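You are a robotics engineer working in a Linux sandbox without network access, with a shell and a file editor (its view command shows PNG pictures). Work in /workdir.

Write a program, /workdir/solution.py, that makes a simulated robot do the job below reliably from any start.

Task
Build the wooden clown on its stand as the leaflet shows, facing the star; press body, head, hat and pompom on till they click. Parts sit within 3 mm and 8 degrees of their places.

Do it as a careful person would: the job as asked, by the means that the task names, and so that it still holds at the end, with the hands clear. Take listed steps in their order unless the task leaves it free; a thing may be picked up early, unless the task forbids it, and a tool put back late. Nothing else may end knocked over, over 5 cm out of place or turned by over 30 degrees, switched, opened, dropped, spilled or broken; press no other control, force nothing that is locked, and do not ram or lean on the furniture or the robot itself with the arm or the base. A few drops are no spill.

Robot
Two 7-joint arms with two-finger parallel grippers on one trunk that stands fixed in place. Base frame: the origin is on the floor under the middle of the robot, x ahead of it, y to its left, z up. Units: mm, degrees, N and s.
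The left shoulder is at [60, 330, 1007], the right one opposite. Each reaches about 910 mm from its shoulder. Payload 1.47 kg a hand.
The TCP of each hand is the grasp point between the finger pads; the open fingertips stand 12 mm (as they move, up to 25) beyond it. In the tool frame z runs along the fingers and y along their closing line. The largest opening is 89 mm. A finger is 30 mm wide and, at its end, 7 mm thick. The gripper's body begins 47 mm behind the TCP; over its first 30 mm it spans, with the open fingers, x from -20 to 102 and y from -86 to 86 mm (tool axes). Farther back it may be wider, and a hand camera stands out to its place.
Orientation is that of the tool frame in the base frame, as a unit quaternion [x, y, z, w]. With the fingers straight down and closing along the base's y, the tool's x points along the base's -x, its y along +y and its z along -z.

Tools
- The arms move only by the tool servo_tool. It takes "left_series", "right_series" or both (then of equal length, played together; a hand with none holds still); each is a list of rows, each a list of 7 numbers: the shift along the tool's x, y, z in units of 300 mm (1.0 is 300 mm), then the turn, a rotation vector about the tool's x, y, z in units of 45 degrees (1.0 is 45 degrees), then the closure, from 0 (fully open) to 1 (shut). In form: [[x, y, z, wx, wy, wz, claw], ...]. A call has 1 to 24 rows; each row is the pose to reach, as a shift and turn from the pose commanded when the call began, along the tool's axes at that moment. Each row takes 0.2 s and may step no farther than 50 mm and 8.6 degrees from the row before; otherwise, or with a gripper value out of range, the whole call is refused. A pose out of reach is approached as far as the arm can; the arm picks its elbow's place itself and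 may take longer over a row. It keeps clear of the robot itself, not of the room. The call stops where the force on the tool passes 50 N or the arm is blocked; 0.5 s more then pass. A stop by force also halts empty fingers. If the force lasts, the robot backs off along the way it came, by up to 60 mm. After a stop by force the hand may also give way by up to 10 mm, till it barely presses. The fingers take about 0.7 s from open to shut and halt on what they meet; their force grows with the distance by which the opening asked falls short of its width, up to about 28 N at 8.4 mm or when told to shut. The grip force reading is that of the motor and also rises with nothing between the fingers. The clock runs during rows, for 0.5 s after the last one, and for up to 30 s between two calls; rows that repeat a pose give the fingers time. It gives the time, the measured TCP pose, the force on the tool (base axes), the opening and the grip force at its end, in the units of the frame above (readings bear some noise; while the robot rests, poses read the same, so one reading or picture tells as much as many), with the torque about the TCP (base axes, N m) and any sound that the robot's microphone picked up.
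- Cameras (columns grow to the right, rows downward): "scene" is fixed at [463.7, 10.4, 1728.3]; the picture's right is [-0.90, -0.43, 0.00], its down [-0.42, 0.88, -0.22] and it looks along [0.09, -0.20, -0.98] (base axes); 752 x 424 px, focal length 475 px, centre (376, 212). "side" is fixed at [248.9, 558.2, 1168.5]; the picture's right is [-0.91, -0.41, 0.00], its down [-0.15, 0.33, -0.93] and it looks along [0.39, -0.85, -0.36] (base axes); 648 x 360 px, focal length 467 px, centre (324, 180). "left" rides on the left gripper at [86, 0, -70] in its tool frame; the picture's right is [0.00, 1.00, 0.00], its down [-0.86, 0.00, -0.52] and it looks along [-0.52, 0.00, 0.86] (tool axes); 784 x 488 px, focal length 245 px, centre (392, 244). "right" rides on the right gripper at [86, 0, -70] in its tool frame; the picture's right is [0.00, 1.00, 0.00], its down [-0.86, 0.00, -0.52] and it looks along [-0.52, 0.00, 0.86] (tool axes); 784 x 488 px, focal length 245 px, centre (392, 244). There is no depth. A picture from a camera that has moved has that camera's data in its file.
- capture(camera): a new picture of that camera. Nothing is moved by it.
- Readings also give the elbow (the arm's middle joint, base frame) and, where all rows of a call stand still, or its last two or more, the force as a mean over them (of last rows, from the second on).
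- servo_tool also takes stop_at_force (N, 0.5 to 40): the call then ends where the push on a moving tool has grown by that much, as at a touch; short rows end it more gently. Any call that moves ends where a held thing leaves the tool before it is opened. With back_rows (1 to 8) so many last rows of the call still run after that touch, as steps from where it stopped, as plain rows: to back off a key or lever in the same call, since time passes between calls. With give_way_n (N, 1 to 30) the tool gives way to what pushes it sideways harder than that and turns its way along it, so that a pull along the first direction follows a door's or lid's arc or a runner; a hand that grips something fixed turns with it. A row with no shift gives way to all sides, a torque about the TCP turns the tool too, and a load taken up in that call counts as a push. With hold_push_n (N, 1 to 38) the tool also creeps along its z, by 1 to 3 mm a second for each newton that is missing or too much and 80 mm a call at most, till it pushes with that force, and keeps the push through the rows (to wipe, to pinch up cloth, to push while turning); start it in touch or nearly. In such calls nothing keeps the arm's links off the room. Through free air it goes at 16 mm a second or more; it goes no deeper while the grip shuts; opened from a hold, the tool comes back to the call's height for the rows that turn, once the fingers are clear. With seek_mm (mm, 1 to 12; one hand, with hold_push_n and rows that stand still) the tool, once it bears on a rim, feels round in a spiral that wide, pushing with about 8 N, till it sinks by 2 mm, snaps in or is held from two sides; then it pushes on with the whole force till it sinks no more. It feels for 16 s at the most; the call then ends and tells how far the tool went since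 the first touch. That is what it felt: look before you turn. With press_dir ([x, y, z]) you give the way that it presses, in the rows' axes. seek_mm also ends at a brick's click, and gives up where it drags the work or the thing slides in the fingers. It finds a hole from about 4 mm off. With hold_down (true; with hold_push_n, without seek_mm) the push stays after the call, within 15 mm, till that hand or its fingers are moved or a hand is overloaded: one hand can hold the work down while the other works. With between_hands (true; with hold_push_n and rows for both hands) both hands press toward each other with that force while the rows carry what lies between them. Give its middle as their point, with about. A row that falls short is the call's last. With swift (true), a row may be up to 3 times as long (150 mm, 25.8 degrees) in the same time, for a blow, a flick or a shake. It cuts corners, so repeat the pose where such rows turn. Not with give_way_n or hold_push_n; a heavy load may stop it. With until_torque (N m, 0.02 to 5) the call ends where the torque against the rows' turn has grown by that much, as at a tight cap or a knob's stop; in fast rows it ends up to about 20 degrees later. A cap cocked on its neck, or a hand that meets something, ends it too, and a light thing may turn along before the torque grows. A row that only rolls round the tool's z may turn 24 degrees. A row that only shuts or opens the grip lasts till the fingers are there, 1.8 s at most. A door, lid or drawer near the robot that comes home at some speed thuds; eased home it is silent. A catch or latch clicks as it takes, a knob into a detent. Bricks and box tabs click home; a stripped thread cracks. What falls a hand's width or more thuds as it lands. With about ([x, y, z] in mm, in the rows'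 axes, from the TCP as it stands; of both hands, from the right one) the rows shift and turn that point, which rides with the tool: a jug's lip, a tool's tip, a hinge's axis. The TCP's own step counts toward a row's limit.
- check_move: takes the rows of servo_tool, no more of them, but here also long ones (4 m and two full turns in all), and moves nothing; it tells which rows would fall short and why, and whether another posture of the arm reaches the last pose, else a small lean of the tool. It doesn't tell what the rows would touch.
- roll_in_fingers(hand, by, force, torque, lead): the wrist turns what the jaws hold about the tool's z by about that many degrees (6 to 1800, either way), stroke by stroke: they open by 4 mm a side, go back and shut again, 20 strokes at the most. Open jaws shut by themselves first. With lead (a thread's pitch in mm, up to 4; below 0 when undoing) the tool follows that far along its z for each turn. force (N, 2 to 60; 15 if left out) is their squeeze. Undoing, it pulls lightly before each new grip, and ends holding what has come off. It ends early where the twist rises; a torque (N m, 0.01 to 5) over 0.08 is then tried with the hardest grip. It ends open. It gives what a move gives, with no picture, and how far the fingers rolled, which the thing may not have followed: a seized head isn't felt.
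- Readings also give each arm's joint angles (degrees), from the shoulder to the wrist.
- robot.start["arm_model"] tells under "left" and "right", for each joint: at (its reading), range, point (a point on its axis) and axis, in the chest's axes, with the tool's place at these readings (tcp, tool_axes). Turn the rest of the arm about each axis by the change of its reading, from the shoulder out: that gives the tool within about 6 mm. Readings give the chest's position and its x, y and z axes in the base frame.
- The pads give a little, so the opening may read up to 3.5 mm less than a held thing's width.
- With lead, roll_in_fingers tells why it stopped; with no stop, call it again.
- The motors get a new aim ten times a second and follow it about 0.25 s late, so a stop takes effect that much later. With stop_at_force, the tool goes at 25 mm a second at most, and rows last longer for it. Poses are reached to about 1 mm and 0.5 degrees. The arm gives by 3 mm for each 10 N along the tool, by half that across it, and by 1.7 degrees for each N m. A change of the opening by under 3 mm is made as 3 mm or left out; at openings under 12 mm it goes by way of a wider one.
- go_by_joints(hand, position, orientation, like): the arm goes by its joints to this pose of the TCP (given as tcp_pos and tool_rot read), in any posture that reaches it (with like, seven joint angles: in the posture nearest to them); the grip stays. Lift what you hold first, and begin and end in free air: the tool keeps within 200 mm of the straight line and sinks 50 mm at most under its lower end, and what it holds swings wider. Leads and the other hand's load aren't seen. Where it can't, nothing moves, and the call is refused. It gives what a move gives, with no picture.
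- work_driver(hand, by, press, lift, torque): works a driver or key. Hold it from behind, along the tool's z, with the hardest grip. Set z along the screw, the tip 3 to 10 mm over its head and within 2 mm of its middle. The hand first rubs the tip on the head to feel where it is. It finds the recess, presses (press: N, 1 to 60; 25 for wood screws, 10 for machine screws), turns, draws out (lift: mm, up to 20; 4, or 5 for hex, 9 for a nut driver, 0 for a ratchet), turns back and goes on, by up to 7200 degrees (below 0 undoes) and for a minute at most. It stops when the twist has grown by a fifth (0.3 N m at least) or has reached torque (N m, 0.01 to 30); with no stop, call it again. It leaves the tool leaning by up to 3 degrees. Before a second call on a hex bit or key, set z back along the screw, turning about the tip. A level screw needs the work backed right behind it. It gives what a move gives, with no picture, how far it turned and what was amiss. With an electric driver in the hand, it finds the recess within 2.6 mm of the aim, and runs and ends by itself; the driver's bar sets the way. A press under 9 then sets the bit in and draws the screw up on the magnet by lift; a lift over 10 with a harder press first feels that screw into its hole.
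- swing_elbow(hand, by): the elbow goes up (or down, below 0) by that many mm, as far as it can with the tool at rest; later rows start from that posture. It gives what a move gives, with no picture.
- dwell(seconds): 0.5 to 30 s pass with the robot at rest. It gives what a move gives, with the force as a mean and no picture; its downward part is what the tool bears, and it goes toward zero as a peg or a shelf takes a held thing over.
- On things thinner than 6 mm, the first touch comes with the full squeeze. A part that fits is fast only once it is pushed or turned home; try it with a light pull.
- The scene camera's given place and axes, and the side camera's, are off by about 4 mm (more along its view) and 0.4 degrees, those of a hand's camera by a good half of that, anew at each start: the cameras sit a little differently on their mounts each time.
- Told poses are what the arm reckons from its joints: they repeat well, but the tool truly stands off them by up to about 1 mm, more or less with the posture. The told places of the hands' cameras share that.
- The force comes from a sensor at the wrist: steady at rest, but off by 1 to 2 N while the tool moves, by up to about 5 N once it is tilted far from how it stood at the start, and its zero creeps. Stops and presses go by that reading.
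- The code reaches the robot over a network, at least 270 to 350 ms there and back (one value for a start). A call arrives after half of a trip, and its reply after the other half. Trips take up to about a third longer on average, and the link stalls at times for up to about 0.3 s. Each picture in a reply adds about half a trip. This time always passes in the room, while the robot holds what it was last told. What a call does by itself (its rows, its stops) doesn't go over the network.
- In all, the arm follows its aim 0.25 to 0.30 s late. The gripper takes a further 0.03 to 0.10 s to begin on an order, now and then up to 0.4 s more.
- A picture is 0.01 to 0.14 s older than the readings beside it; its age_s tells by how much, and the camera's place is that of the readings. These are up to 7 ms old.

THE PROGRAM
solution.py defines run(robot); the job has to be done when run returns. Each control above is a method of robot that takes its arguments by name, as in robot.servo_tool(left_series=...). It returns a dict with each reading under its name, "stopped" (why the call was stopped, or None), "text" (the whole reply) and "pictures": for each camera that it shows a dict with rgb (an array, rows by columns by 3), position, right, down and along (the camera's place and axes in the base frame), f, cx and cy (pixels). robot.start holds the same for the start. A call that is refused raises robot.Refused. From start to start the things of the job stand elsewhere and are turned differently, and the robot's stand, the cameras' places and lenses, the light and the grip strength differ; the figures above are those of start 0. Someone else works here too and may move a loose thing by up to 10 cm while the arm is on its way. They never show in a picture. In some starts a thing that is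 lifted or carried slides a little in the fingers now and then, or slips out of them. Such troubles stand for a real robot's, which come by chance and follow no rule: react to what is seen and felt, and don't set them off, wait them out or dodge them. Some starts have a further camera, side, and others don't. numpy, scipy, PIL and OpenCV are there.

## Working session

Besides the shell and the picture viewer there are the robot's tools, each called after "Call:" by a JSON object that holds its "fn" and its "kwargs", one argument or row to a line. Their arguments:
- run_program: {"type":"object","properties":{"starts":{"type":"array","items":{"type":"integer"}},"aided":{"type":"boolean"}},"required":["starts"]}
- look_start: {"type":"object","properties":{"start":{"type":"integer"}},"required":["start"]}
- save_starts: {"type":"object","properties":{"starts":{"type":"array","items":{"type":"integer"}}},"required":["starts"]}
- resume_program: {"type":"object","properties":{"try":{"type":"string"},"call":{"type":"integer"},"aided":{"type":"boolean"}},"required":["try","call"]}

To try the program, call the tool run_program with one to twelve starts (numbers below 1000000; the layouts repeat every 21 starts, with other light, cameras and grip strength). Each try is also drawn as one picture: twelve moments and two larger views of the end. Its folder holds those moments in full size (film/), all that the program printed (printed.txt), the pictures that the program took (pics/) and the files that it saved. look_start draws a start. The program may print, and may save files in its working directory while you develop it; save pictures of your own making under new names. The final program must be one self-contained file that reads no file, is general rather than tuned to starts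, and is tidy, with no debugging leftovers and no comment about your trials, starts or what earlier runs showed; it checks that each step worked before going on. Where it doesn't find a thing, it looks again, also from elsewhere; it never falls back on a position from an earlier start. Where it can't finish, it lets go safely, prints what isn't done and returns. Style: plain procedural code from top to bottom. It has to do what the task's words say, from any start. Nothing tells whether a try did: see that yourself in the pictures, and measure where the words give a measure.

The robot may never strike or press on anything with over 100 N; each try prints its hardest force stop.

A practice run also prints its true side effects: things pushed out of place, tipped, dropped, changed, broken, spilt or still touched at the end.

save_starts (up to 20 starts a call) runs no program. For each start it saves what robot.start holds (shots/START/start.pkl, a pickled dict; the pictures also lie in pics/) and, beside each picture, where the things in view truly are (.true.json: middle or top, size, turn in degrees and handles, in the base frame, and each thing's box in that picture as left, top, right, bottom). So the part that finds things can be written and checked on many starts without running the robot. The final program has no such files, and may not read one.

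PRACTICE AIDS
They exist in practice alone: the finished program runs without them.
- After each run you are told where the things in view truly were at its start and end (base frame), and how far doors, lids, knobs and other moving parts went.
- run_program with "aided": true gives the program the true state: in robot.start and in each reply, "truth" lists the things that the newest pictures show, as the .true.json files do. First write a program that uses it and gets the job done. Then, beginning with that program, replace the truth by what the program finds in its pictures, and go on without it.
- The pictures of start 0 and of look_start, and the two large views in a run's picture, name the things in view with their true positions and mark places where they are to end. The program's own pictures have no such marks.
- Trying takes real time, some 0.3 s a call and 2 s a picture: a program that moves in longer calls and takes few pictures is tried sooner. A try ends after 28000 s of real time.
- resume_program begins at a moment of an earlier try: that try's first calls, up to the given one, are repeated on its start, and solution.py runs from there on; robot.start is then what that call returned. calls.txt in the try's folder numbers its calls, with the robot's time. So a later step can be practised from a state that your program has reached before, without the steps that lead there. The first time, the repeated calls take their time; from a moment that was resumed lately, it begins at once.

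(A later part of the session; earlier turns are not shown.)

View /workdir/runs/056_start205/film.png

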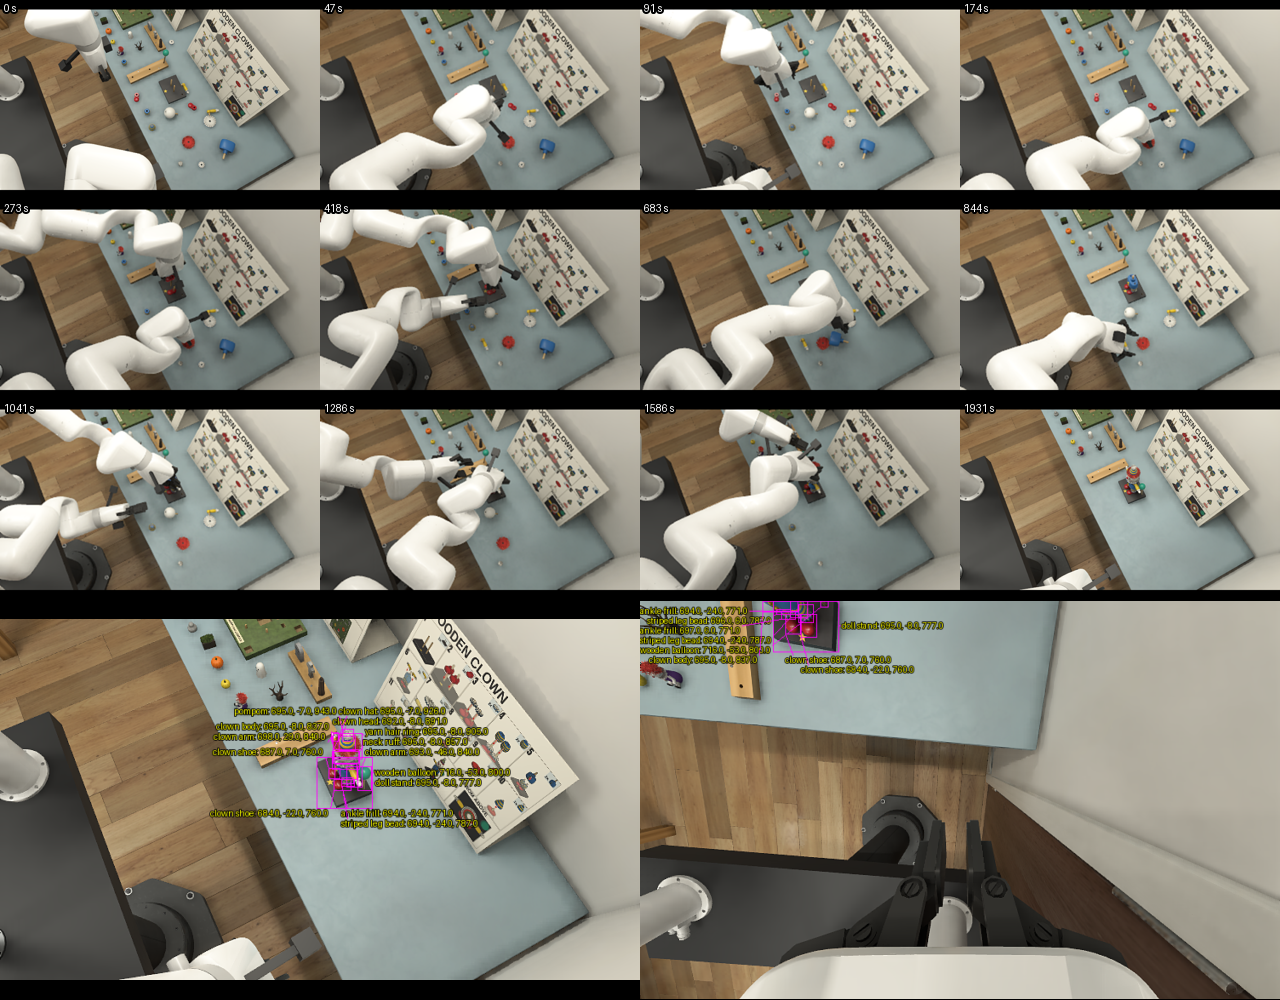

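Call:
{"fn": "run_program", "kwargs": {
  "starts": [217,218,219,220,221,222,223,224,225,226,227,228]
}}

```text
start 217: the program ran to its end; ended at 1603 s after 951 calls; force stops 0; side effects: none; picture: runs/057_start217/film.png
truly, at the start (base frame, mm): doll stand middle [631.0, -70.0, 777.0], turned 158.0 degrees; clown shoe middle [518.0, -112.0, 747.0], turned -65.0 degrees; ankle frill middle [632.0, -171.0, 744.0], turned -98.0 degrees; striped leg bead middle [592.0, 30.0, 752.0], turned -10.0 degrees; clown arm middle [530.0, 112.0, 745.0], turned -9.0 degrees; clown shoe middle [768.0, -54.0, 747.0], turned -170.0 degrees; ankle frill middle [755.0, -305.0, 744.0], turned 45.0 degrees; striped leg bead middle [781.0, -168.0, 752.0], turned -26.0 degrees; clown arm middle [639.0, 124.0, 750.0], turned 70.0 degrees; neck ruff middle [527.0, -270.0, 744.0], turned -81.0 degrees; yarn hair ring middle [539.0, -342.0, 744.0], turned -176.0 degrees; wooden balloon middle [725.0, 67.0, 801.0], turned -90.0 degrees; clown body middle [790.0, 21.0, 759.0], turned -2.0 degrees; clown head middle [606.0, -265.0, 756.0], turned 174.0 degrees; clown hat middle [705.0, -173.0, 756.0], turned 108.0 degrees; pompom middle [715.0, -390.0, 748.0], turned -99.0 degrees
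truly, at the end (base frame, mm): doll stand middle [633.0, -69.0, 777.0], turned 158.0 degrees; clown shoe middle [651.0, -65.0, 760.0], turned 158.0 degrees; ankle frill middle [647.0, -75.0, 771.0], turned 161.0 degrees; striped leg bead middle [619.0, -64.0, 787.0], turned 63.0 degrees; clown arm middle [668.0, -83.0, 840.0], turned -22.0 degrees; clown shoe middle [623.0, -54.0, 760.0], turned 157.0 degrees; ankle frill middle [619.0, -63.0, 771.0], turned 41.0 degrees; striped leg bead middle [647.0, -75.0, 787.0], turned -121.0 degrees; clown arm middle [598.0, -55.0, 840.0], turned 157.0 degrees; neck ruff middle [633.0, -69.0, 857.0], turned 133.0 degrees; yarn hair ring middle [634.0, -68.0, 905.0], turned 172.0 degrees; wooden balloon middle [580.0, -78.0, 800.0], turned -52.0 degrees; clown body middle [633.0, -69.0, 837.0], turned 158.0 degrees; clown head middle [634.0, -66.0, 891.0], turned 159.0 degrees; clown hat middle [634.0, -68.0, 926.0], turned 132.0 degrees; pompom middle [634.0, -68.0, 943.0], turned 75.0 degrees
the shoe is not where it was
the head has slid in the fingers
the clown is built

start 218: the program ran to its end; ended at 2307 s after 1300 calls; force stops 0; side effects: none; picture: runs/057_start218/film.png
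truly, at the start (base frame, mm): doll stand middle [700.0, -45.0, 777.0], turned -90.0 degrees; clown shoe middle [532.0, -30.0, 747.0], turned -112.0 degrees; ankle frill middle [757.0, 46.0, 744.0], turned 51.0 degrees; striped leg bead middle [603.0, -167.0, 752.0], turned -131.0 degrees; clown arm middle [629.0, -257.0, 745.0], turned 43.0 degrees; clown shoe middle [668.0, -142.0, 747.0], turned 74.0 degrees; ankle frill middle [665.0, 190.0, 744.0], turned 106.0 degrees; striped leg bead middle [616.0, 52.0, 752.0], turned -128.0 degrees; clown arm middle [578.0, -12.0, 745.0], turned 38.0 degrees; neck ruff middle [762.0, -195.0, 744.0], turned -171.0 degrees; yarn hair ring middle [597.0, -34.0, 744.0], turned -3.0 degrees; wooden balloon middle [725.0, 117.0, 801.0], turned -90.0 degrees; clown body middle [637.0, -326.0, 759.0], turned -154.0 degrees; clown head middle [772.0, -46.0, 756.0], turned -122.0 degrees; clown hat middle [750.0, -295.0, 756.0], turned 22.0 degrees; pompom middle [510.0, 89.0, 748.0], turned 103.0 degrees
truly, at the end (base frame, mm): doll stand middle [698.0, -45.0, 777.0], turned -90.0 degrees; clown shoe middle [689.0, -59.0, 760.0], turned -90.0 degrees; ankle frill middle [698.0, -30.0, 771.0], turned 137.0 degrees; striped leg bead middle [699.0, -30.0, 787.0], turned -125.0 degrees; clown arm middle [697.0, -7.0, 840.0], turned 92.0 degrees; clown shoe middle [688.0, -29.0, 760.0], turned -92.0 degrees; ankle frill middle [699.0, -59.0, 771.0], turned 56.0 degrees; striped leg bead middle [699.0, -60.0, 787.0], turned 87.0 degrees; clown arm middle [698.0, -82.0, 840.0], turned -92.0 degrees; neck ruff middle [699.0, -44.0, 857.0], turned -111.0 degrees; yarn hair ring middle [698.0, -45.0, 905.0], turned 77.0 degrees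; wooden balloon middle [730.0, -83.0, 800.0], turned 115.0 degrees; clown body middle [698.0, -45.0, 837.0], turned -89.0 degrees; clown head middle [695.0, -45.0, 891.0], turned -90.0 degrees; clown hat middle [698.0, -45.0, 926.0], turned 180.0 degrees; pompom middle [698.0, -45.0, 943.0], turned 42.0 degrees
the arm missed its peg
the arm slipped out of the left hand
the head slipped out of the right hand
the balloon slipped out of the right hand
the clown is built

start 219: the program ran to its end; ended at 2125 s after 1213 calls; force stops 0; side effects: none; picture: runs/057_start219/film.png
truly, at the start (base frame, mm): doll stand middle [706.0, -52.0, 777.0], turned -92.0 degrees; clown shoe middle [568.0, -361.0, 747.0], turned 70.0 degrees; ankle frill middle [596.0, -208.0, 744.0], turned 27.0 degrees; striped leg bead middle [629.0, -121.0, 752.0], turned 100.0 degrees; clown arm middle [756.0, 69.0, 745.0], turned -135.0 degrees; clown shoe middle [705.0, -143.0, 747.0], turned 89.0 degrees; ankle frill middle [527.0, -141.0, 744.0], turned -56.0 degrees; striped leg bead middle [567.0, -58.0, 752.0], turned -111.0 degrees; clown arm middle [586.0, 179.0, 750.0], turned 4.0 degrees; neck ruff middle [681.0, -313.0, 744.0], turned 120.0 degrees; yarn hair ring middle [785.0, -309.0, 744.0], turned 75.0 degrees; wooden balloon middle [725.0, 117.0, 801.0], turned -90.0 degrees; clown body middle [815.0, -104.0, 759.0], turned 149.0 degrees; clown head middle [702.0, -185.0, 756.0], turned 73.0 degrees; clown hat middle [774.0, -240.0, 756.0], turned 171.0 degrees; pompom middle [628.0, 41.0, 748.0], turned -1.0 degrees
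truly, at the end (base frame, mm): doll stand middle [708.0, -54.0, 777.0], turned -93.0 degrees; clown shoe middle [698.0, -69.0, 760.0], turned -92.0 degrees; ankle frill middle [708.0, -69.0, 771.0], turned 84.0 degrees; striped leg bead middle [708.0, -68.0, 787.0], turned 61.0 degrees; clown arm middle [707.0, -92.0, 840.0], turned -92.0 degrees; clown shoe middle [699.0, -38.0, 760.0], turned -93.0 degrees; ankle frill middle [709.0, -39.0, 771.0], turned -25.0 degrees; striped leg bead middle [710.0, -39.0, 787.0], turned -54.0 degrees; clown arm middle [709.0, -16.0, 840.0], turned 89.0 degrees; neck ruff middle [708.0, -54.0, 857.0], turned -107.0 degrees; yarn hair ring middle [709.0, -53.0, 905.0], turned 140.0 degrees; wooden balloon middle [738.0, -94.0, 800.0], turned -7.0 degrees; clown body middle [708.0, -54.0, 837.0], turned -93.0 degrees; clown head middle [706.0, -54.0, 891.0], turned -92.0 degrees; clown hat middle [709.0, -54.0, 926.0], turned 172.0 degrees; pompom middle [710.0, -53.0, 943.0], turned 74.0 degrees
the right hand got no hold of the shoe
the frill missed its peg
the frill has slid in the fingers
the frill missed its peg
the arm missed its peg
the clown is built

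start 220: the program ran to its end; ended at 1168 s after 713 calls; force stops 0; side effects: clown arm on the floor; picture: runs/057_start220/film.png
truly, at the start (base frame, mm): doll stand middle [698.0, -131.0, 777.0], turned -89.0 degrees; clown shoe middle [577.0, -15.0, 747.0], turned -2.0 degrees; ankle frill middle [563.0, -169.0, 744.0], turned 151.0 degrees; striped leg bead middle [522.0, -66.0, 752.0], turned -155.0 degrees; clown arm middle [715.0, 70.0, 750.0], turned 127.0 degrees; clown shoe middle [544.0, -218.0, 747.0], turned -102.0 degrees; ankle frill middle [597.0, -88.0, 744.0], turned -163.0 degrees; striped leg bead middle [806.0, -165.0, 752.0], turned -71.0 degrees; clown arm middle [646.0, 143.0, 757.0], turned -36.0 degrees; neck ruff middle [725.0, -369.0, 744.0], turned -32.0 degrees; yarn hair ring middle [742.0, -237.0, 744.0], turned 69.0 degrees; wooden balloon middle [725.0, 117.0, 801.0], turned -90.0 degrees; clown body middle [819.0, -14.0, 759.0], turned 102.0 degrees; clown head middle [531.0, -317.0, 756.0], turned 96.0 degrees; clown hat middle [643.0, -262.0, 756.0], turned -94.0 degrees; pompom middle [646.0, 197.0, 748.0], turned -110.0 degrees
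truly, at the end (base frame, mm): doll stand middle [699.0, -133.0, 777.0], turned -89.0 degrees; clown shoe middle [689.0, -149.0, 760.0], turned -89.0 degrees; ankle frill middle [700.0, -148.0, 771.0], turned 1.0 degrees; striped leg bead middle [699.0, -119.0, 787.0], turned -75.0 degrees; clown arm middle [-262.0, 444.0, 12.0], turned -20.0 degrees; clown shoe middle [689.0, -119.0, 760.0], turned -90.0 degrees; ankle frill middle [699.0, -118.0, 771.0], turned 180.0 degrees; striped leg bead middle [699.0, -148.0, 787.0], turned 163.0 degrees; clown arm middle [646.0, 143.0, 757.0], turned -36.0 degrees; neck ruff middle [725.0, -369.0, 744.0], turned -32.0 degrees; yarn hair ring middle [742.0, -237.0, 744.0], turned 69.0 degrees; wooden balloon middle [725.0, 117.0, 801.0], turned -90.0 degrees; clown body middle [699.0, -133.0, 837.0], turned -89.0 degrees; clown head middle [531.0, -317.0, 756.0], turned 96.0 degrees; clown hat middle [643.0, -262.0, 756.0], turned -94.0 degrees; pompom middle [646.0, 197.0, 748.0], turned -110.0 degrees
the arm slipped out of the left hand
the arm is nowhere to be seen
the arm is nowhere to be seen
the arm is nowhere to be seen
not done: the balloon is not mounted
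not done: the head is not mounted
not done: the ruff is not mounted
not done: the hair is not mounted
not done: the arm is not mounted
not done: the arm is not mounted
not done: the pompom is not mounted
not done: the hat is not mounted
the clown is not finished

start 221: the program ran to its end; ended at 1868 s after 1087 calls; force stops 0; side effects: none; picture: runs/057_start221/film.png
truly, at the start (base frame, mm): doll stand middle [700.0, -45.0, 777.0], turned -90.0 degrees; clown shoe middle [763.0, -186.0, 747.0], turned 120.0 degrees; ankle frill middle [664.0, -151.0, 744.0], turned -113.0 degrees; striped leg bead middle [590.0, 185.0, 752.0], turned -82.0 degrees; clown arm middle [754.0, -59.0, 747.0], turned -122.0 degrees; clown shoe middle [586.0, -151.0, 747.0], turned -167.0 degrees; ankle frill middle [535.0, 23.0, 744.0], turned 159.0 degrees; striped leg bead middle [597.0, -4.0, 752.0], turned 143.0 degrees; clown arm middle [585.0, -51.0, 752.0], turned 134.0 degrees; neck ruff middle [554.0, -269.0, 744.0], turned 174.0 degrees; yarn hair ring middle [683.0, -335.0, 744.0], turned -179.0 degrees; wooden balloon middle [725.0, 117.0, 801.0], turned -90.0 degrees; clown body middle [782.0, 8.0, 759.0], turned -7.0 degrees; clown head middle [782.0, -335.0, 756.0], turned -26.0 degrees; clown hat middle [693.0, -225.0, 756.0], turned -114.0 degrees; pompom middle [763.0, -232.0, 748.0], turned 107.0 degrees
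truly, at the end (base frame, mm): doll stand middle [701.0, -51.0, 777.0], turned -90.0 degrees; clown shoe middle [691.0, -36.0, 760.0], turned -90.0 degrees; ankle frill middle [701.0, -36.0, 771.0], turned -107.0 degrees; striped leg bead middle [701.0, -36.0, 787.0], turned -12.0 degrees; clown arm middle [701.0, -13.0, 840.0], turned 90.0 degrees; clown shoe middle [692.0, -66.0, 760.0], turned -90.0 degrees; ankle frill middle [701.0, -66.0, 771.0], turned -102.0 degrees; striped leg bead middle [701.0, -65.0, 787.0], turned -93.0 degrees; clown arm middle [701.0, -89.0, 840.0], turned -90.0 degrees; neck ruff middle [701.0, -51.0, 857.0], turned -17.0 degrees; yarn hair ring middle [700.0, -51.0, 905.0], turned -66.0 degrees; wooden balloon middle [730.0, -96.0, 800.0], turned -3.0 degrees; clown body middle [701.0, -51.0, 837.0], turned -90.0 degrees; clown head middle [698.0, -51.0, 891.0], turned -90.0 degrees; clown hat middle [701.0, -51.0, 926.0], turned -122.0 degrees; pompom middle [701.0, -51.0, 943.0], turned 161.0 degrees
the arm has slid in the fingers
the clown is built

start 222: the program ran to its end; ended at 1860 s after 1098 calls; force stops 0; side effects: none; picture: runs/057_start222/film.png
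truly, at the start (base frame, mm): doll stand middle [700.0, -145.0, 777.0], turned -90.0 degrees; clown shoe middle [776.0, -308.0, 747.0], turned -132.0 degrees; ankle frill middle [650.0, -52.0, 744.0], turned -60.0 degrees; striped leg bead middle [560.0, 121.0, 752.0], turned -8.0 degrees; clown arm middle [613.0, -110.0, 745.0], turned 32.0 degrees; clown shoe middle [805.0, -83.0, 747.0], turned 122.0 degrees; ankle frill middle [565.0, -444.0, 744.0], turned -180.0 degrees; striped leg bead middle [594.0, -215.0, 752.0], turned -74.0 degrees; clown arm middle [747.0, -229.0, 745.0], turned 134.0 degrees; neck ruff middle [626.0, -293.0, 744.0], turned -80.0 degrees; yarn hair ring middle [798.0, -166.0, 744.0], turned -35.0 degrees; wooden balloon middle [725.0, 17.0, 801.0], turned -90.0 degrees; clown body middle [654.0, -451.0, 759.0], turned -116.0 degrees; clown head middle [560.0, -306.0, 756.0], turned 2.0 degrees; clown hat middle [573.0, -162.0, 756.0], turned 29.0 degrees; pompom middle [693.0, -51.0, 748.0], turned 95.0 degrees
truly, at the end (base frame, mm): doll stand middle [699.0, -146.0, 777.0], turned -91.0 degrees; clown shoe middle [690.0, -131.0, 760.0], turned -90.0 degrees; ankle frill middle [700.0, -132.0, 771.0], turned 47.0 degrees; striped leg bead middle [700.0, -162.0, 787.0], turned 12.0 degrees; clown arm middle [699.0, -184.0, 840.0], turned -91.0 degrees; clown shoe middle [689.0, -161.0, 760.0], turned -91.0 degrees; ankle frill middle [699.0, -161.0, 771.0], turned 44.0 degrees; striped leg bead middle [700.0, -132.0, 787.0], turned -68.0 degrees; clown arm middle [701.0, -109.0, 840.0], turned 86.0 degrees; neck ruff middle [699.0, -146.0, 857.0], turned -171.0 degrees; yarn hair ring middle [700.0, -146.0, 905.0], turned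 -74.0 degrees; wooden balloon middle [728.0, -192.0, 800.0], turned 34.0 degrees; clown body middle [699.0, -146.0, 837.0], turned -91.0 degrees; clown head middle [697.0, -146.0, 891.0], turned -90.0 degrees; clown hat middle [700.0, -146.0, 926.0], turned -170.0 degrees; pompom middle [700.0, -146.0, 943.0], turned 157.0 degrees
the left arm does not arrive
the clown is built

start 223: the program ran to its end; ended at 1695 s after 995 calls; force stops 0; side effects: none; picture: runs/057_start223/film.png
truly, at the start (base frame, mm): doll stand middle [678.0, 11.0, 777.0], turned 176.0 degrees; clown shoe middle [796.0, 135.0, 747.0], turned -128.0 degrees; ankle frill middle [796.0, -9.0, 744.0], turned 1.0 degrees; striped leg bead middle [755.0, -221.0, 752.0], turned 61.0 degrees; clown arm middle [613.0, 35.0, 747.0], turned 71.0 degrees; clown shoe middle [629.0, -106.0, 747.0], turned -19.0 degrees; ankle frill middle [664.0, -184.0, 744.0], turned 58.0 degrees; striped leg bead middle [568.0, -147.0, 752.0], turned -83.0 degrees; clown arm middle [628.0, 109.0, 758.0], turned 97.0 degrees; neck ruff middle [677.0, -353.0, 744.0], turned -8.0 degrees; yarn hair ring middle [749.0, -138.0, 744.0], turned 62.0 degrees; wooden balloon middle [725.0, 117.0, 801.0], turned -90.0 degrees; clown body middle [582.0, -223.0, 759.0], turned -172.0 degrees; clown head middle [754.0, -329.0, 756.0], turned -135.0 degrees; clown hat middle [608.0, -364.0, 756.0], turned 15.0 degrees; pompom middle [559.0, -42.0, 748.0], turned -47.0 degrees
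truly, at the end (base frame, mm): doll stand middle [677.0, 11.0, 777.0], turned 177.0 degrees; clown shoe middle [663.0, 21.0, 760.0], turned 176.0 degrees; ankle frill middle [692.0, 10.0, 771.0], turned 38.0 degrees; striped leg bead middle [692.0, 10.0, 787.0], turned 18.0 degrees; clown arm middle [639.0, 13.0, 840.0], turned 175.0 degrees; clown shoe middle [693.0, 19.0, 760.0], turned 176.0 degrees; ankle frill middle [662.0, 11.0, 771.0], turned 89.0 degrees; striped leg bead middle [661.0, 11.0, 787.0], turned 159.0 degrees; clown arm middle [714.0, 8.0, 840.0], turned -3.0 degrees; neck ruff middle [677.0, 10.0, 857.0], turned 27.0 degrees; yarn hair ring middle [677.0, 10.0, 905.0], turned -11.0 degrees; wooden balloon middle [630.0, -15.0, 800.0], turned -31.0 degrees; clown body middle [677.0, 11.0, 837.0], turned 177.0 degrees; clown head middle [677.0, 13.0, 891.0], turned 176.0 degrees; clown hat middle [677.0, 10.0, 926.0], turned 96.0 degrees; pompom middle [677.0, 10.0, 943.0], turned -37.0 degrees
the left hand got no hold of the shoe
the balloon is not where it was
the balloon is stuck
the clown is built

start 224: the program ran to its end; ended at 1854 s after 1089 calls; force stops 0; side effects: none; picture: runs/057_start224/film.png
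truly, at the start (base frame, mm): doll stand middle [683.0, -47.0, 777.0], turned -1.0 degrees; clown shoe middle [800.0, -13.0, 747.0], turned 53.0 degrees; ankle frill middle [566.0, 57.0, 744.0], turned 85.0 degrees; striped leg bead middle [542.0, 210.0, 752.0], turned -62.0 degrees; clown arm middle [582.0, 113.0, 757.0], turned 100.0 degrees; clown shoe middle [520.0, 74.0, 747.0], turned -171.0 degrees; ankle frill middle [562.0, -62.0, 744.0], turned -31.0 degrees; striped leg bead middle [569.0, 3.0, 752.0], turned 166.0 degrees; clown arm middle [663.0, 160.0, 752.0], turned -10.0 degrees; neck ruff middle [750.0, -272.0, 744.0], turned 125.0 degrees; yarn hair ring middle [733.0, -183.0, 744.0], turned 23.0 degrees; wooden balloon middle [725.0, 117.0, 801.0], turned -90.0 degrees; clown body middle [615.0, -153.0, 759.0], turned 114.0 degrees; clown head middle [812.0, 101.0, 756.0], turned 47.0 degrees; clown hat middle [692.0, -346.0, 756.0], turned 130.0 degrees; pompom middle [826.0, -118.0, 748.0], turned 77.0 degrees
truly, at the end (base frame, mm): doll stand middle [684.0, -45.0, 777.0], turned -1.0 degrees; clown shoe middle [669.0, -55.0, 760.0], turned 0.0 degrees; ankle frill middle [669.0, -45.0, 771.0], turned 90.0 degrees; striped leg bead middle [698.0, -45.0, 787.0], turned 33.0 degrees; clown arm middle [721.0, -46.0, 840.0], turned -3.0 degrees; clown shoe middle [698.0, -55.0, 760.0], turned -1.0 degrees; ankle frill middle [699.0, -45.0, 771.0], turned 0.0 degrees; striped leg bead middle [669.0, -45.0, 787.0], turned 97.0 degrees; clown arm middle [646.0, -45.0, 840.0], turned 180.0 degrees; neck ruff middle [684.0, -45.0, 857.0], turned 100.0 degrees; yarn hair ring middle [684.0, -45.0, 905.0], turned 147.0 degrees; wooden balloon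 middle [723.0, -15.0, 800.0], turned -128.0 degrees; clown body middle [684.0, -45.0, 837.0], turned -1.0 degrees; clown head middle [684.0, -48.0, 891.0], turned -1.0 degrees; clown hat middle [684.0, -45.0, 926.0], turned -112.0 degrees; pompom middle [684.0, -45.0, 943.0], turned 35.0 degrees
the bead is not where it was
the clown is built

start 225: the program ran to its end; ended at 1724 s after 1018 calls; force stops 0; side effects: none; picture: runs/057_start225/film.png
truly, at the start (base frame, mm): doll stand middle [677.0, -88.0, 777.0], turned 83.0 degrees; clown shoe middle [634.0, 41.0, 747.0], turned 145.0 degrees; ankle frill middle [530.0, -19.0, 744.0], turned -177.0 degrees; striped leg bead middle [587.0, -159.0, 752.0], turned -102.0 degrees; clown arm middle [651.0, 171.0, 752.0], turned -83.0 degrees; clown shoe middle [651.0, -345.0, 747.0], turned -179.0 degrees; ankle frill middle [557.0, 195.0, 744.0], turned -168.0 degrees; striped leg bead middle [508.0, 53.0, 752.0], turned -98.0 degrees; clown arm middle [849.0, 10.0, 747.0], turned 72.0 degrees; neck ruff middle [764.0, -244.0, 744.0], turned 33.0 degrees; yarn hair ring middle [808.0, -164.0, 744.0], turned 0.0 degrees; wooden balloon middle [725.0, 117.0, 801.0], turned -90.0 degrees; clown body middle [811.0, -344.0, 759.0], turned -93.0 degrees; clown head middle [664.0, -209.0, 756.0], turned 107.0 degrees; clown hat middle [564.0, -273.0, 756.0], turned 72.0 degrees; pompom middle [729.0, 66.0, 748.0], turned 66.0 degrees
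truly, at the end (base frame, mm): doll stand middle [678.0, -88.0, 777.0], turned 84.0 degrees; clown shoe middle [689.0, -74.0, 760.0], turned 84.0 degrees; ankle frill middle [679.0, -74.0, 771.0], turned -86.0 degrees; striped leg bead middle [678.0, -73.0, 787.0], turned -13.0 degrees; clown arm middle [681.0, -51.0, 840.0], turned 86.0 degrees; clown shoe middle [686.0, -105.0, 760.0], turned 84.0 degrees; ankle frill middle [676.0, -103.0, 771.0], turned -172.0 degrees; striped leg bead middle [676.0, -103.0, 787.0], turned -94.0 degrees; clown arm middle [674.0, -126.0, 840.0], turned -95.0 degrees; neck ruff middle [677.0, -89.0, 857.0], turned -49.0 degrees; yarn hair ring middle [677.0, -89.0, 905.0], turned -62.0 degrees; wooden balloon middle [650.0, -44.0, 800.0], turned -122.0 degrees; clown body middle [678.0, -88.0, 837.0], turned 85.0 degrees; clown head middle [681.0, -89.0, 891.0], turned 84.0 degrees; clown hat middle [678.0, -88.0, 926.0], turned 164.0 degrees; pompom middle [678.0, -88.0, 943.0], turned 127.0 degrees
the bead is not where it was
the clown is built

start 226: the program ran to its end; ended at 1690 s after 993 calls; force stops 0; side effects: none; picture: runs/057_start226/film.png
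truly, at the start (base frame, mm): doll stand middle [697.0, -9.0, 777.0], turned -94.0 degrees; clown shoe middle [540.0, 28.0, 747.0], turned -29.0 degrees; ankle frill middle [810.0, 207.0, 744.0], turned -77.0 degrees; striped leg bead middle [551.0, -54.0, 752.0], turned -32.0 degrees; clown arm middle [746.0, -33.0, 751.0], turned -92.0 degrees; clown shoe middle [734.0, -120.0, 747.0], turned -157.0 degrees; ankle frill middle [645.0, -347.0, 744.0], turned 74.0 degrees; striped leg bead middle [563.0, 206.0, 752.0], turned -29.0 degrees; clown arm middle [800.0, -183.0, 748.0], turned -21.0 degrees; neck ruff middle [767.0, -210.0, 744.0], turned 103.0 degrees; yarn hair ring middle [644.0, -246.0, 744.0], turned -81.0 degrees; wooden balloon middle [725.0, 117.0, 801.0], turned -90.0 degrees; clown body middle [758.0, -343.0, 759.0], turned -49.0 degrees; clown head middle [639.0, -107.0, 756.0], turned 50.0 degrees; clown hat middle [540.0, -123.0, 756.0], turned 13.0 degrees; pompom middle [574.0, -305.0, 748.0], turned 149.0 degrees
truly, at the end (base frame, mm): doll stand middle [696.0, -10.0, 777.0], turned -95.0 degrees; clown shoe middle [688.0, 6.0, 760.0], turned -93.0 degrees; ankle frill middle [695.0, -25.0, 771.0], turned -107.0 degrees; striped leg bead middle [695.0, -25.0, 787.0], turned -17.0 degrees; clown arm middle [699.0, 28.0, 840.0], turned 86.0 degrees; clown shoe middle [685.0, -24.0, 760.0], turned -94.0 degrees; ankle frill middle [697.0, 5.0, 771.0], turned -179.0 degrees; striped leg bead middle [697.0, 5.0, 787.0], turned 11.0 degrees; clown arm middle [693.0, -47.0, 840.0], turned -94.0 degrees; neck ruff middle [696.0, -10.0, 857.0], turned 166.0 degrees; yarn hair ring middle [697.0, -9.0, 905.0], turned -3.0 degrees; wooden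 balloon middle [724.0, -53.0, 800.0], turned 20.0 degrees; clown body middle [696.0, -10.0, 837.0], turned -96.0 degrees; clown head middle [693.0, -9.0, 891.0], turned -95.0 degrees; clown hat middle [697.0, -10.0, 926.0], turned 72.0 degrees; pompom middle [697.0, -10.0, 943.0], turned -94.0 degrees
the clown is built

start 227: the program ran to its end; ended at 2314 s after 1305 calls; force stops 0; side effects: none; picture: runs/057_start227/film.png
truly, at the start (base frame, mm): doll stand middle [700.0, -45.0, 777.0], turned -90.0 degrees; clown shoe middle [610.0, -250.0, 747.0], turned -44.0 degrees; ankle frill middle [803.0, -79.0, 744.0], turned -38.0 degrees; striped leg bead middle [570.0, 214.0, 752.0], turned 0.0 degrees; clown arm middle [780.0, 76.0, 745.0], turned -27.0 degrees; clown shoe middle [648.0, -194.0, 747.0], turned -111.0 degrees; ankle frill middle [587.0, -82.0, 744.0], turned -11.0 degrees; striped leg bead middle [792.0, 4.0, 752.0], turned 10.0 degrees; clown arm middle [544.0, 4.0, 752.0], turned -138.0 degrees; neck ruff middle [533.0, -169.0, 744.0], turned -109.0 degrees; yarn hair ring middle [748.0, -162.0, 744.0], turned 138.0 degrees; wooden balloon middle [725.0, 117.0, 801.0], turned -90.0 degrees; clown body middle [589.0, -341.0, 759.0], turned 6.0 degrees; clown head middle [686.0, -332.0, 756.0], turned -136.0 degrees; clown hat middle [517.0, -243.0, 756.0], turned -70.0 degrees; pompom middle [727.0, 55.0, 748.0], turned -21.0 degrees
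truly, at the end (base frame, mm): doll stand middle [698.0, -46.0, 777.0], turned -90.0 degrees; clown shoe middle [688.0, -30.0, 760.0], turned -91.0 degrees; ankle frill middle [698.0, -61.0, 771.0], turned 46.0 degrees; striped leg bead middle [698.0, -31.0, 787.0], turned 3.0 degrees; clown arm middle [698.0, -83.0, 840.0], turned -89.0 degrees; clown shoe middle [688.0, -60.0, 760.0], turned -90.0 degrees; ankle frill middle [698.0, -30.0, 771.0], turned 22.0 degrees; striped leg bead middle [698.0, -60.0, 787.0], turned 117.0 degrees; clown arm middle [698.0, -8.0, 840.0], turned 89.0 degrees; neck ruff middle [698.0, -46.0, 857.0], turned -100.0 degrees; yarn hair ring middle [698.0, -46.0, 905.0], turned 144.0 degrees; wooden balloon middle [729.0, -85.0, 800.0], turned 124.0 degrees; clown body middle [698.0, -46.0, 837.0], turned -90.0 degrees; clown head middle [695.0, -46.0, 891.0], turned -90.0 degrees; clown hat middle [698.0, -46.0, 926.0], turned 129.0 degrees; pompom middle [699.0, -46.0, 943.0], turned 6.0 degrees
the bead is not where it was
the arm slipped out of the left hand
the arm slipped out of the right hand
the clown is built

start 228: the program ran to its end; ended at 1905 s after 1084 calls; force stops 0; side effects: none; picture: runs/057_start228/film.png
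truly, at the start (base frame, mm): doll stand middle [672.0, -6.0, 777.0], turned -96.0 degrees; clown shoe middle [704.0, -259.0, 747.0], turned 84.0 degrees; ankle frill middle [529.0, -69.0, 744.0], turned 40.0 degrees; striped leg bead middle [582.0, -52.0, 752.0], turned 17.0 degrees; clown arm middle [648.0, 221.0, 745.0], turned 169.0 degrees; clown shoe middle [793.0, 151.0, 747.0], turned 73.0 degrees; ankle frill middle [757.0, -61.0, 744.0], turned 99.0 degrees; striped leg bead middle [665.0, -117.0, 752.0], turned -91.0 degrees; clown arm middle [759.0, -4.0, 745.0], turned -18.0 degrees; neck ruff middle [570.0, -140.0, 744.0], turned 11.0 degrees; yarn hair ring middle [760.0, -144.0, 744.0], turned -125.0 degrees; wooden balloon middle [725.0, 117.0, 801.0], turned -90.0 degrees; clown body middle [607.0, -223.0, 759.0], turned 94.0 degrees; clown head middle [674.0, -381.0, 756.0], turned -157.0 degrees; clown hat middle [615.0, -332.0, 756.0], turned 68.0 degrees; pompom middle [540.0, 13.0, 748.0], turned -135.0 degrees
truly, at the end (base frame, mm): doll stand middle [672.0, -6.0, 777.0], turned -96.0 degrees; clown shoe middle [664.0, 10.0, 760.0], turned -97.0 degrees; ankle frill middle [674.0, 9.0, 771.0], turned 59.0 degrees; striped leg bead middle [673.0, 8.0, 787.0], turned 132.0 degrees; clown arm middle [677.0, 31.0, 840.0], turned 82.0 degrees; clown shoe middle [660.0, -20.0, 760.0], turned -95.0 degrees; ankle frill middle [670.0, -22.0, 771.0], turned 48.0 degrees; striped leg bead middle [671.0, -21.0, 787.0], turned -99.0 degrees; clown arm middle [668.0, -44.0, 840.0], turned -97.0 degrees; neck ruff middle [672.0, -6.0, 857.0], turned 142.0 degrees; yarn hair ring middle [672.0, -6.0, 905.0], turned -127.0 degrees; wooden balloon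 middle [692.0, -55.0, 800.0], turned 39.0 degrees; clown body middle [672.0, -6.0, 837.0], turned -97.0 degrees; clown head middle [669.0, -6.0, 891.0], turned -96.0 degrees; clown hat middle [672.0, -6.0, 926.0], turned -162.0 degrees; pompom middle [672.0, -6.0, 943.0], turned 161.0 degrees
the bead is not where it was
the balloon is not where it was
the clown is built
```

```bash
cd /workdir && cmp solution.py final_056.py && cmp solution.py runs/057_start228/solution.py && echo "solution.py is the file that was tried"
cat > t1.py <<'E'
import numpy as np
# stand; shoe, frill, bead, arm, shoe, frill, bead, arm, ruff, hair, balloon, body, head, hat, pompom  (x y yaw)
D={217:'633 -69 158;651 -65 158;647 -75;619 -64;668 -83 -22;623 -54 157;619 -63;647 -75;598 -55 157;633 -69;634 -68;580 -78;633 -69 158;634 -66 159;634 -68;634 -68',
218:'698 -45 -90;689 -59 -90;698 -30;699 -30;697 -7 92;688 -29 -92;699 -59;699 -60;698 -82 -92;699 -44;698 -45;730 -83;698 -45 -89;695 -45 -90;698 -45;698 -45',
219:'708 -54 -93;698 -69 -92;708 -69;708 -68;707 -92 -92;699 -38 -93;709 -39;710 -39;709 -16 89;708 -54;709 -53;738 -94;708 -54 -93;706 -54 -92;709 -54;710 -53',
221:'701 -51 -90;691 -36 -90;701 -36;701 -36;701 -13 90;692 -66 -90;701 -66;701 -65;701 -89 -90;701 -51;700 -51;730 -96;701 -51 -90;698 -51 -90;701 -51;701 -51',
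222:'699 -146 -91;690 -131 -90;700 -132;700 -162;699 -184 -91;689 -161 -91;699 -161;700 -132;701 -109 86;699 -146;700 -146;728 -192;699 -146 -91;697 -146 -90;700 -146;700 -146',
223:'677 11 177;663 21 176;692 10;692 10;639 13 175;693 19 176;662 11;661 11;714 8 -3;677 10;677 10;630 -15;677 11 177;677 13 176;677 10;677 10',
224:'684 -45 -1;669 -55 0;669 -45;698 -45;721 -46 -3;698 -55 -1;699 -45;669 -45;646 -45 180;684 -45;684 -45;723 -15;684 -45 -1;684 -48 -1;684 -45;684 -45',
225:'678 -88 84;689 -74 84;679 -74;678 -73;681 -51 86;686 -105 84;676 -103;676 -103;674 -126 -95;677 -89;677 -89;650 -44;678 -88 85;681 -89 84;678 -88;678 -88',
226:'696 -10 -95;688 6 -93;695 -25;695 -25;699 28 86;685 -24 -94;697 5;697 5;693 -47 -94;696 -10;697 -9;724 -53;696 -10 -96;693 -9 -95;697 -10;697 -10',
227:'698 -46 -90;688 -30 -91;698 -61;698 -31;698 -83 -89;688 -60 -90;698 -30;698 -60;698 -8 89;698 -46;698 -46;729 -85;698 -46 -90;695 -46 -90;698 -46;699 -46',
228:'672 -6 -96;664 10 -97;674 9;673 8;677 31 82;660 -20 -95;670 -22;671 -21;668 -44 -97;672 -6;672 -6;692 -55;672 -6 -97;669 -6 -96;672 -6;672 -6'}
K='shoe frill bead arm shoe frill bead arm ruff hair balloon body head hat pompom'.split()
S=dict(shoe=(15,-10),frill=(15,0),bead=(15,0),arm=(37.5,0),balloon=(42,28),head=(0,-3))
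for n,s in D.items():
    r=[np.array(x.split(),float) for x in s.split(';')]; a=np.radians(r[0][2]); R=np.array([[np.cos(a),-np.sin(a)],[np.sin(a),np.cos(a)]])
    e=[];y=[]
    for k,p in zip(K,r[1:]):
        q=(p[:2]-r[0][:2])@R; q[0]=abs(q[0]); d=np.hypot(*(q-S.get(k,(0,0))))
        if k=='balloon': b=d
        else: e.append((round(d,1),k))
        if len(p)>2: y.append((abs((p[2]-r[0][2]+90)%180-90),k))
    print(n,'worst shift',max(e),'worst turn',max(y),'balloon middle %.1f'%b)
E
./py t1.py; grep -n "" runs/057_start220/calls.txt | tail -3 | cut -c1-200
```

```text
solution.py is the file that was tried
217 worst shift (np.float64(1.4), 'pompom') worst turn (np.float64(1.0), 'shoe') balloon middle 3.8
218 worst shift (np.float64(1.4), 'shoe') worst turn (np.float64(2.0), 'shoe') balloon middle 5.7
219 worst shift (np.float64(2.2), 'pompom') worst turn (np.float64(2.0), 'arm') balloon middle 5.4
221 worst shift (np.float64(1.0), 'shoe') worst turn (np.float64(0.0), 'shoe') balloon middle 3.2
222 worst shift (np.float64(1.6), 'bead') worst turn (np.float64(3.0), 'arm') balloon middle 3.9
223 worst shift (np.float64(1.3), 'shoe') worst turn (np.float64(2.0), 'arm') balloon middle 3.6
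224 worst shift (np.float64(1.0), 'bead') worst turn (np.float64(2.0), 'arm') balloon middle 4.4
225 worst shift (np.float64(1.6), 'bead') worst turn (np.float64(2.0), 'arm') balloon middle 4.6
226 worst shift (np.float64(1.4), 'hair') worst turn (np.float64(2.0), 'shoe') balloon middle 4.0
227 worst shift (np.float64(1.0), 'shoe') worst turn (np.float64(1.0), 'shoe') balloon middle 4.2
228 worst shift (np.float64(1.2), 'frill') worst turn (np.float64(2.0), 'arm') balloon middle 5.5
711:711 1163.0 s capture
712:712 1166.2 s go_by_joints
713:713 1167.5 s dwell
```

View /workdir/runs/057_start220/film.png

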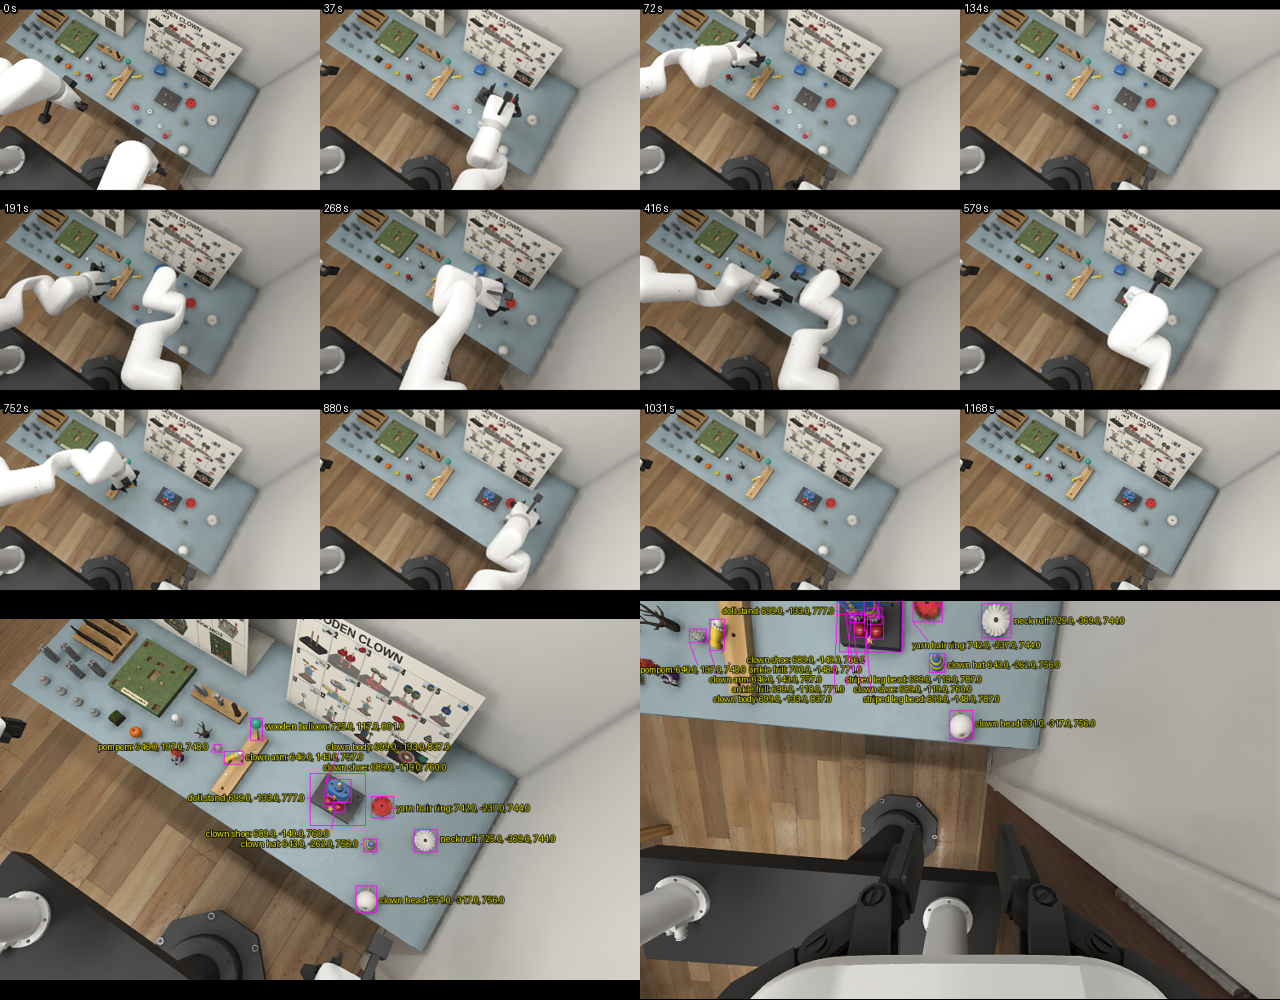

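View /workdir/runs/057_start228/film.png

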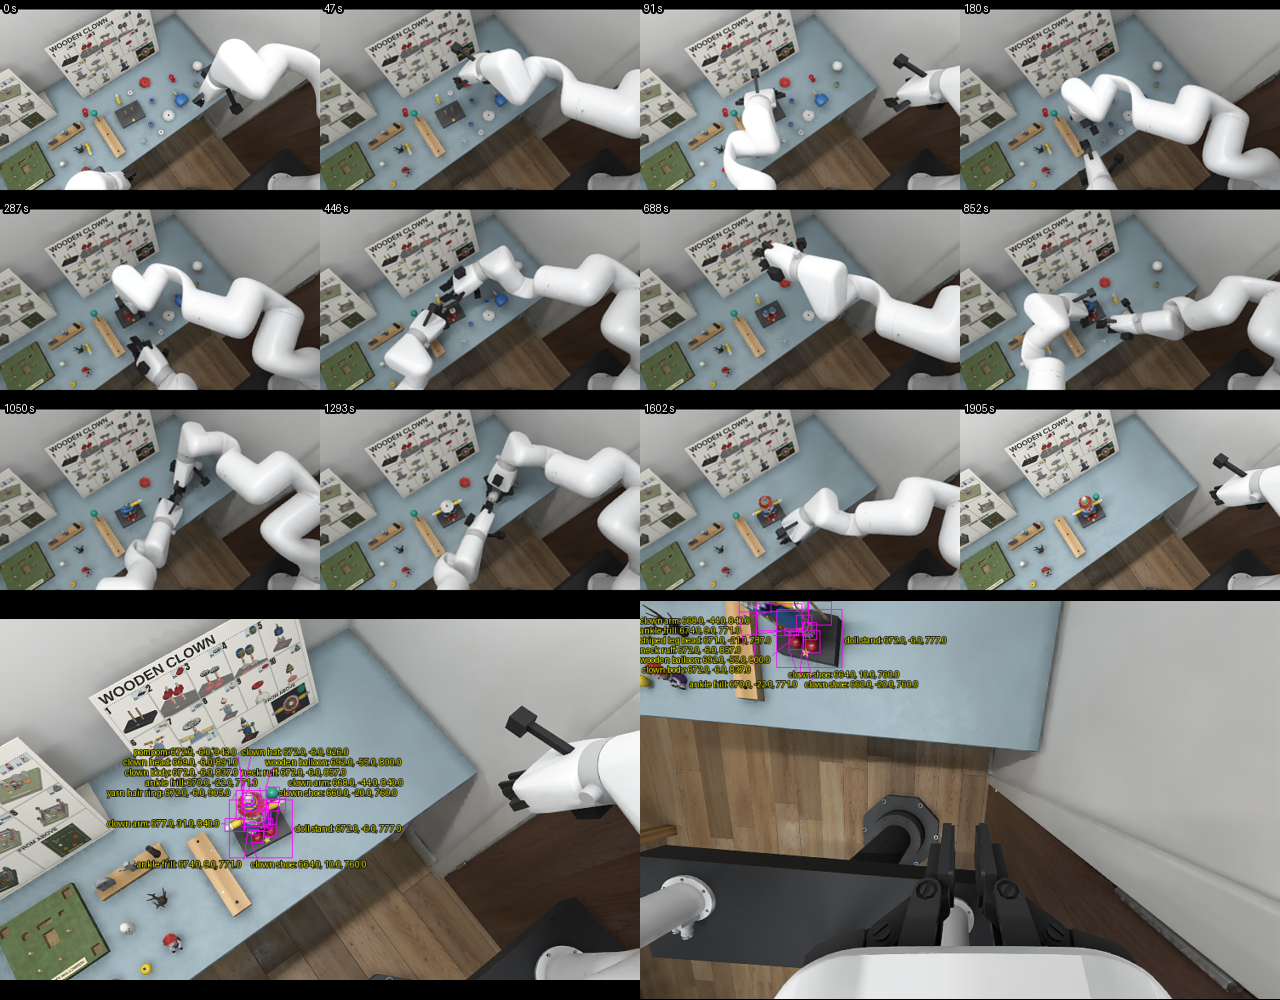

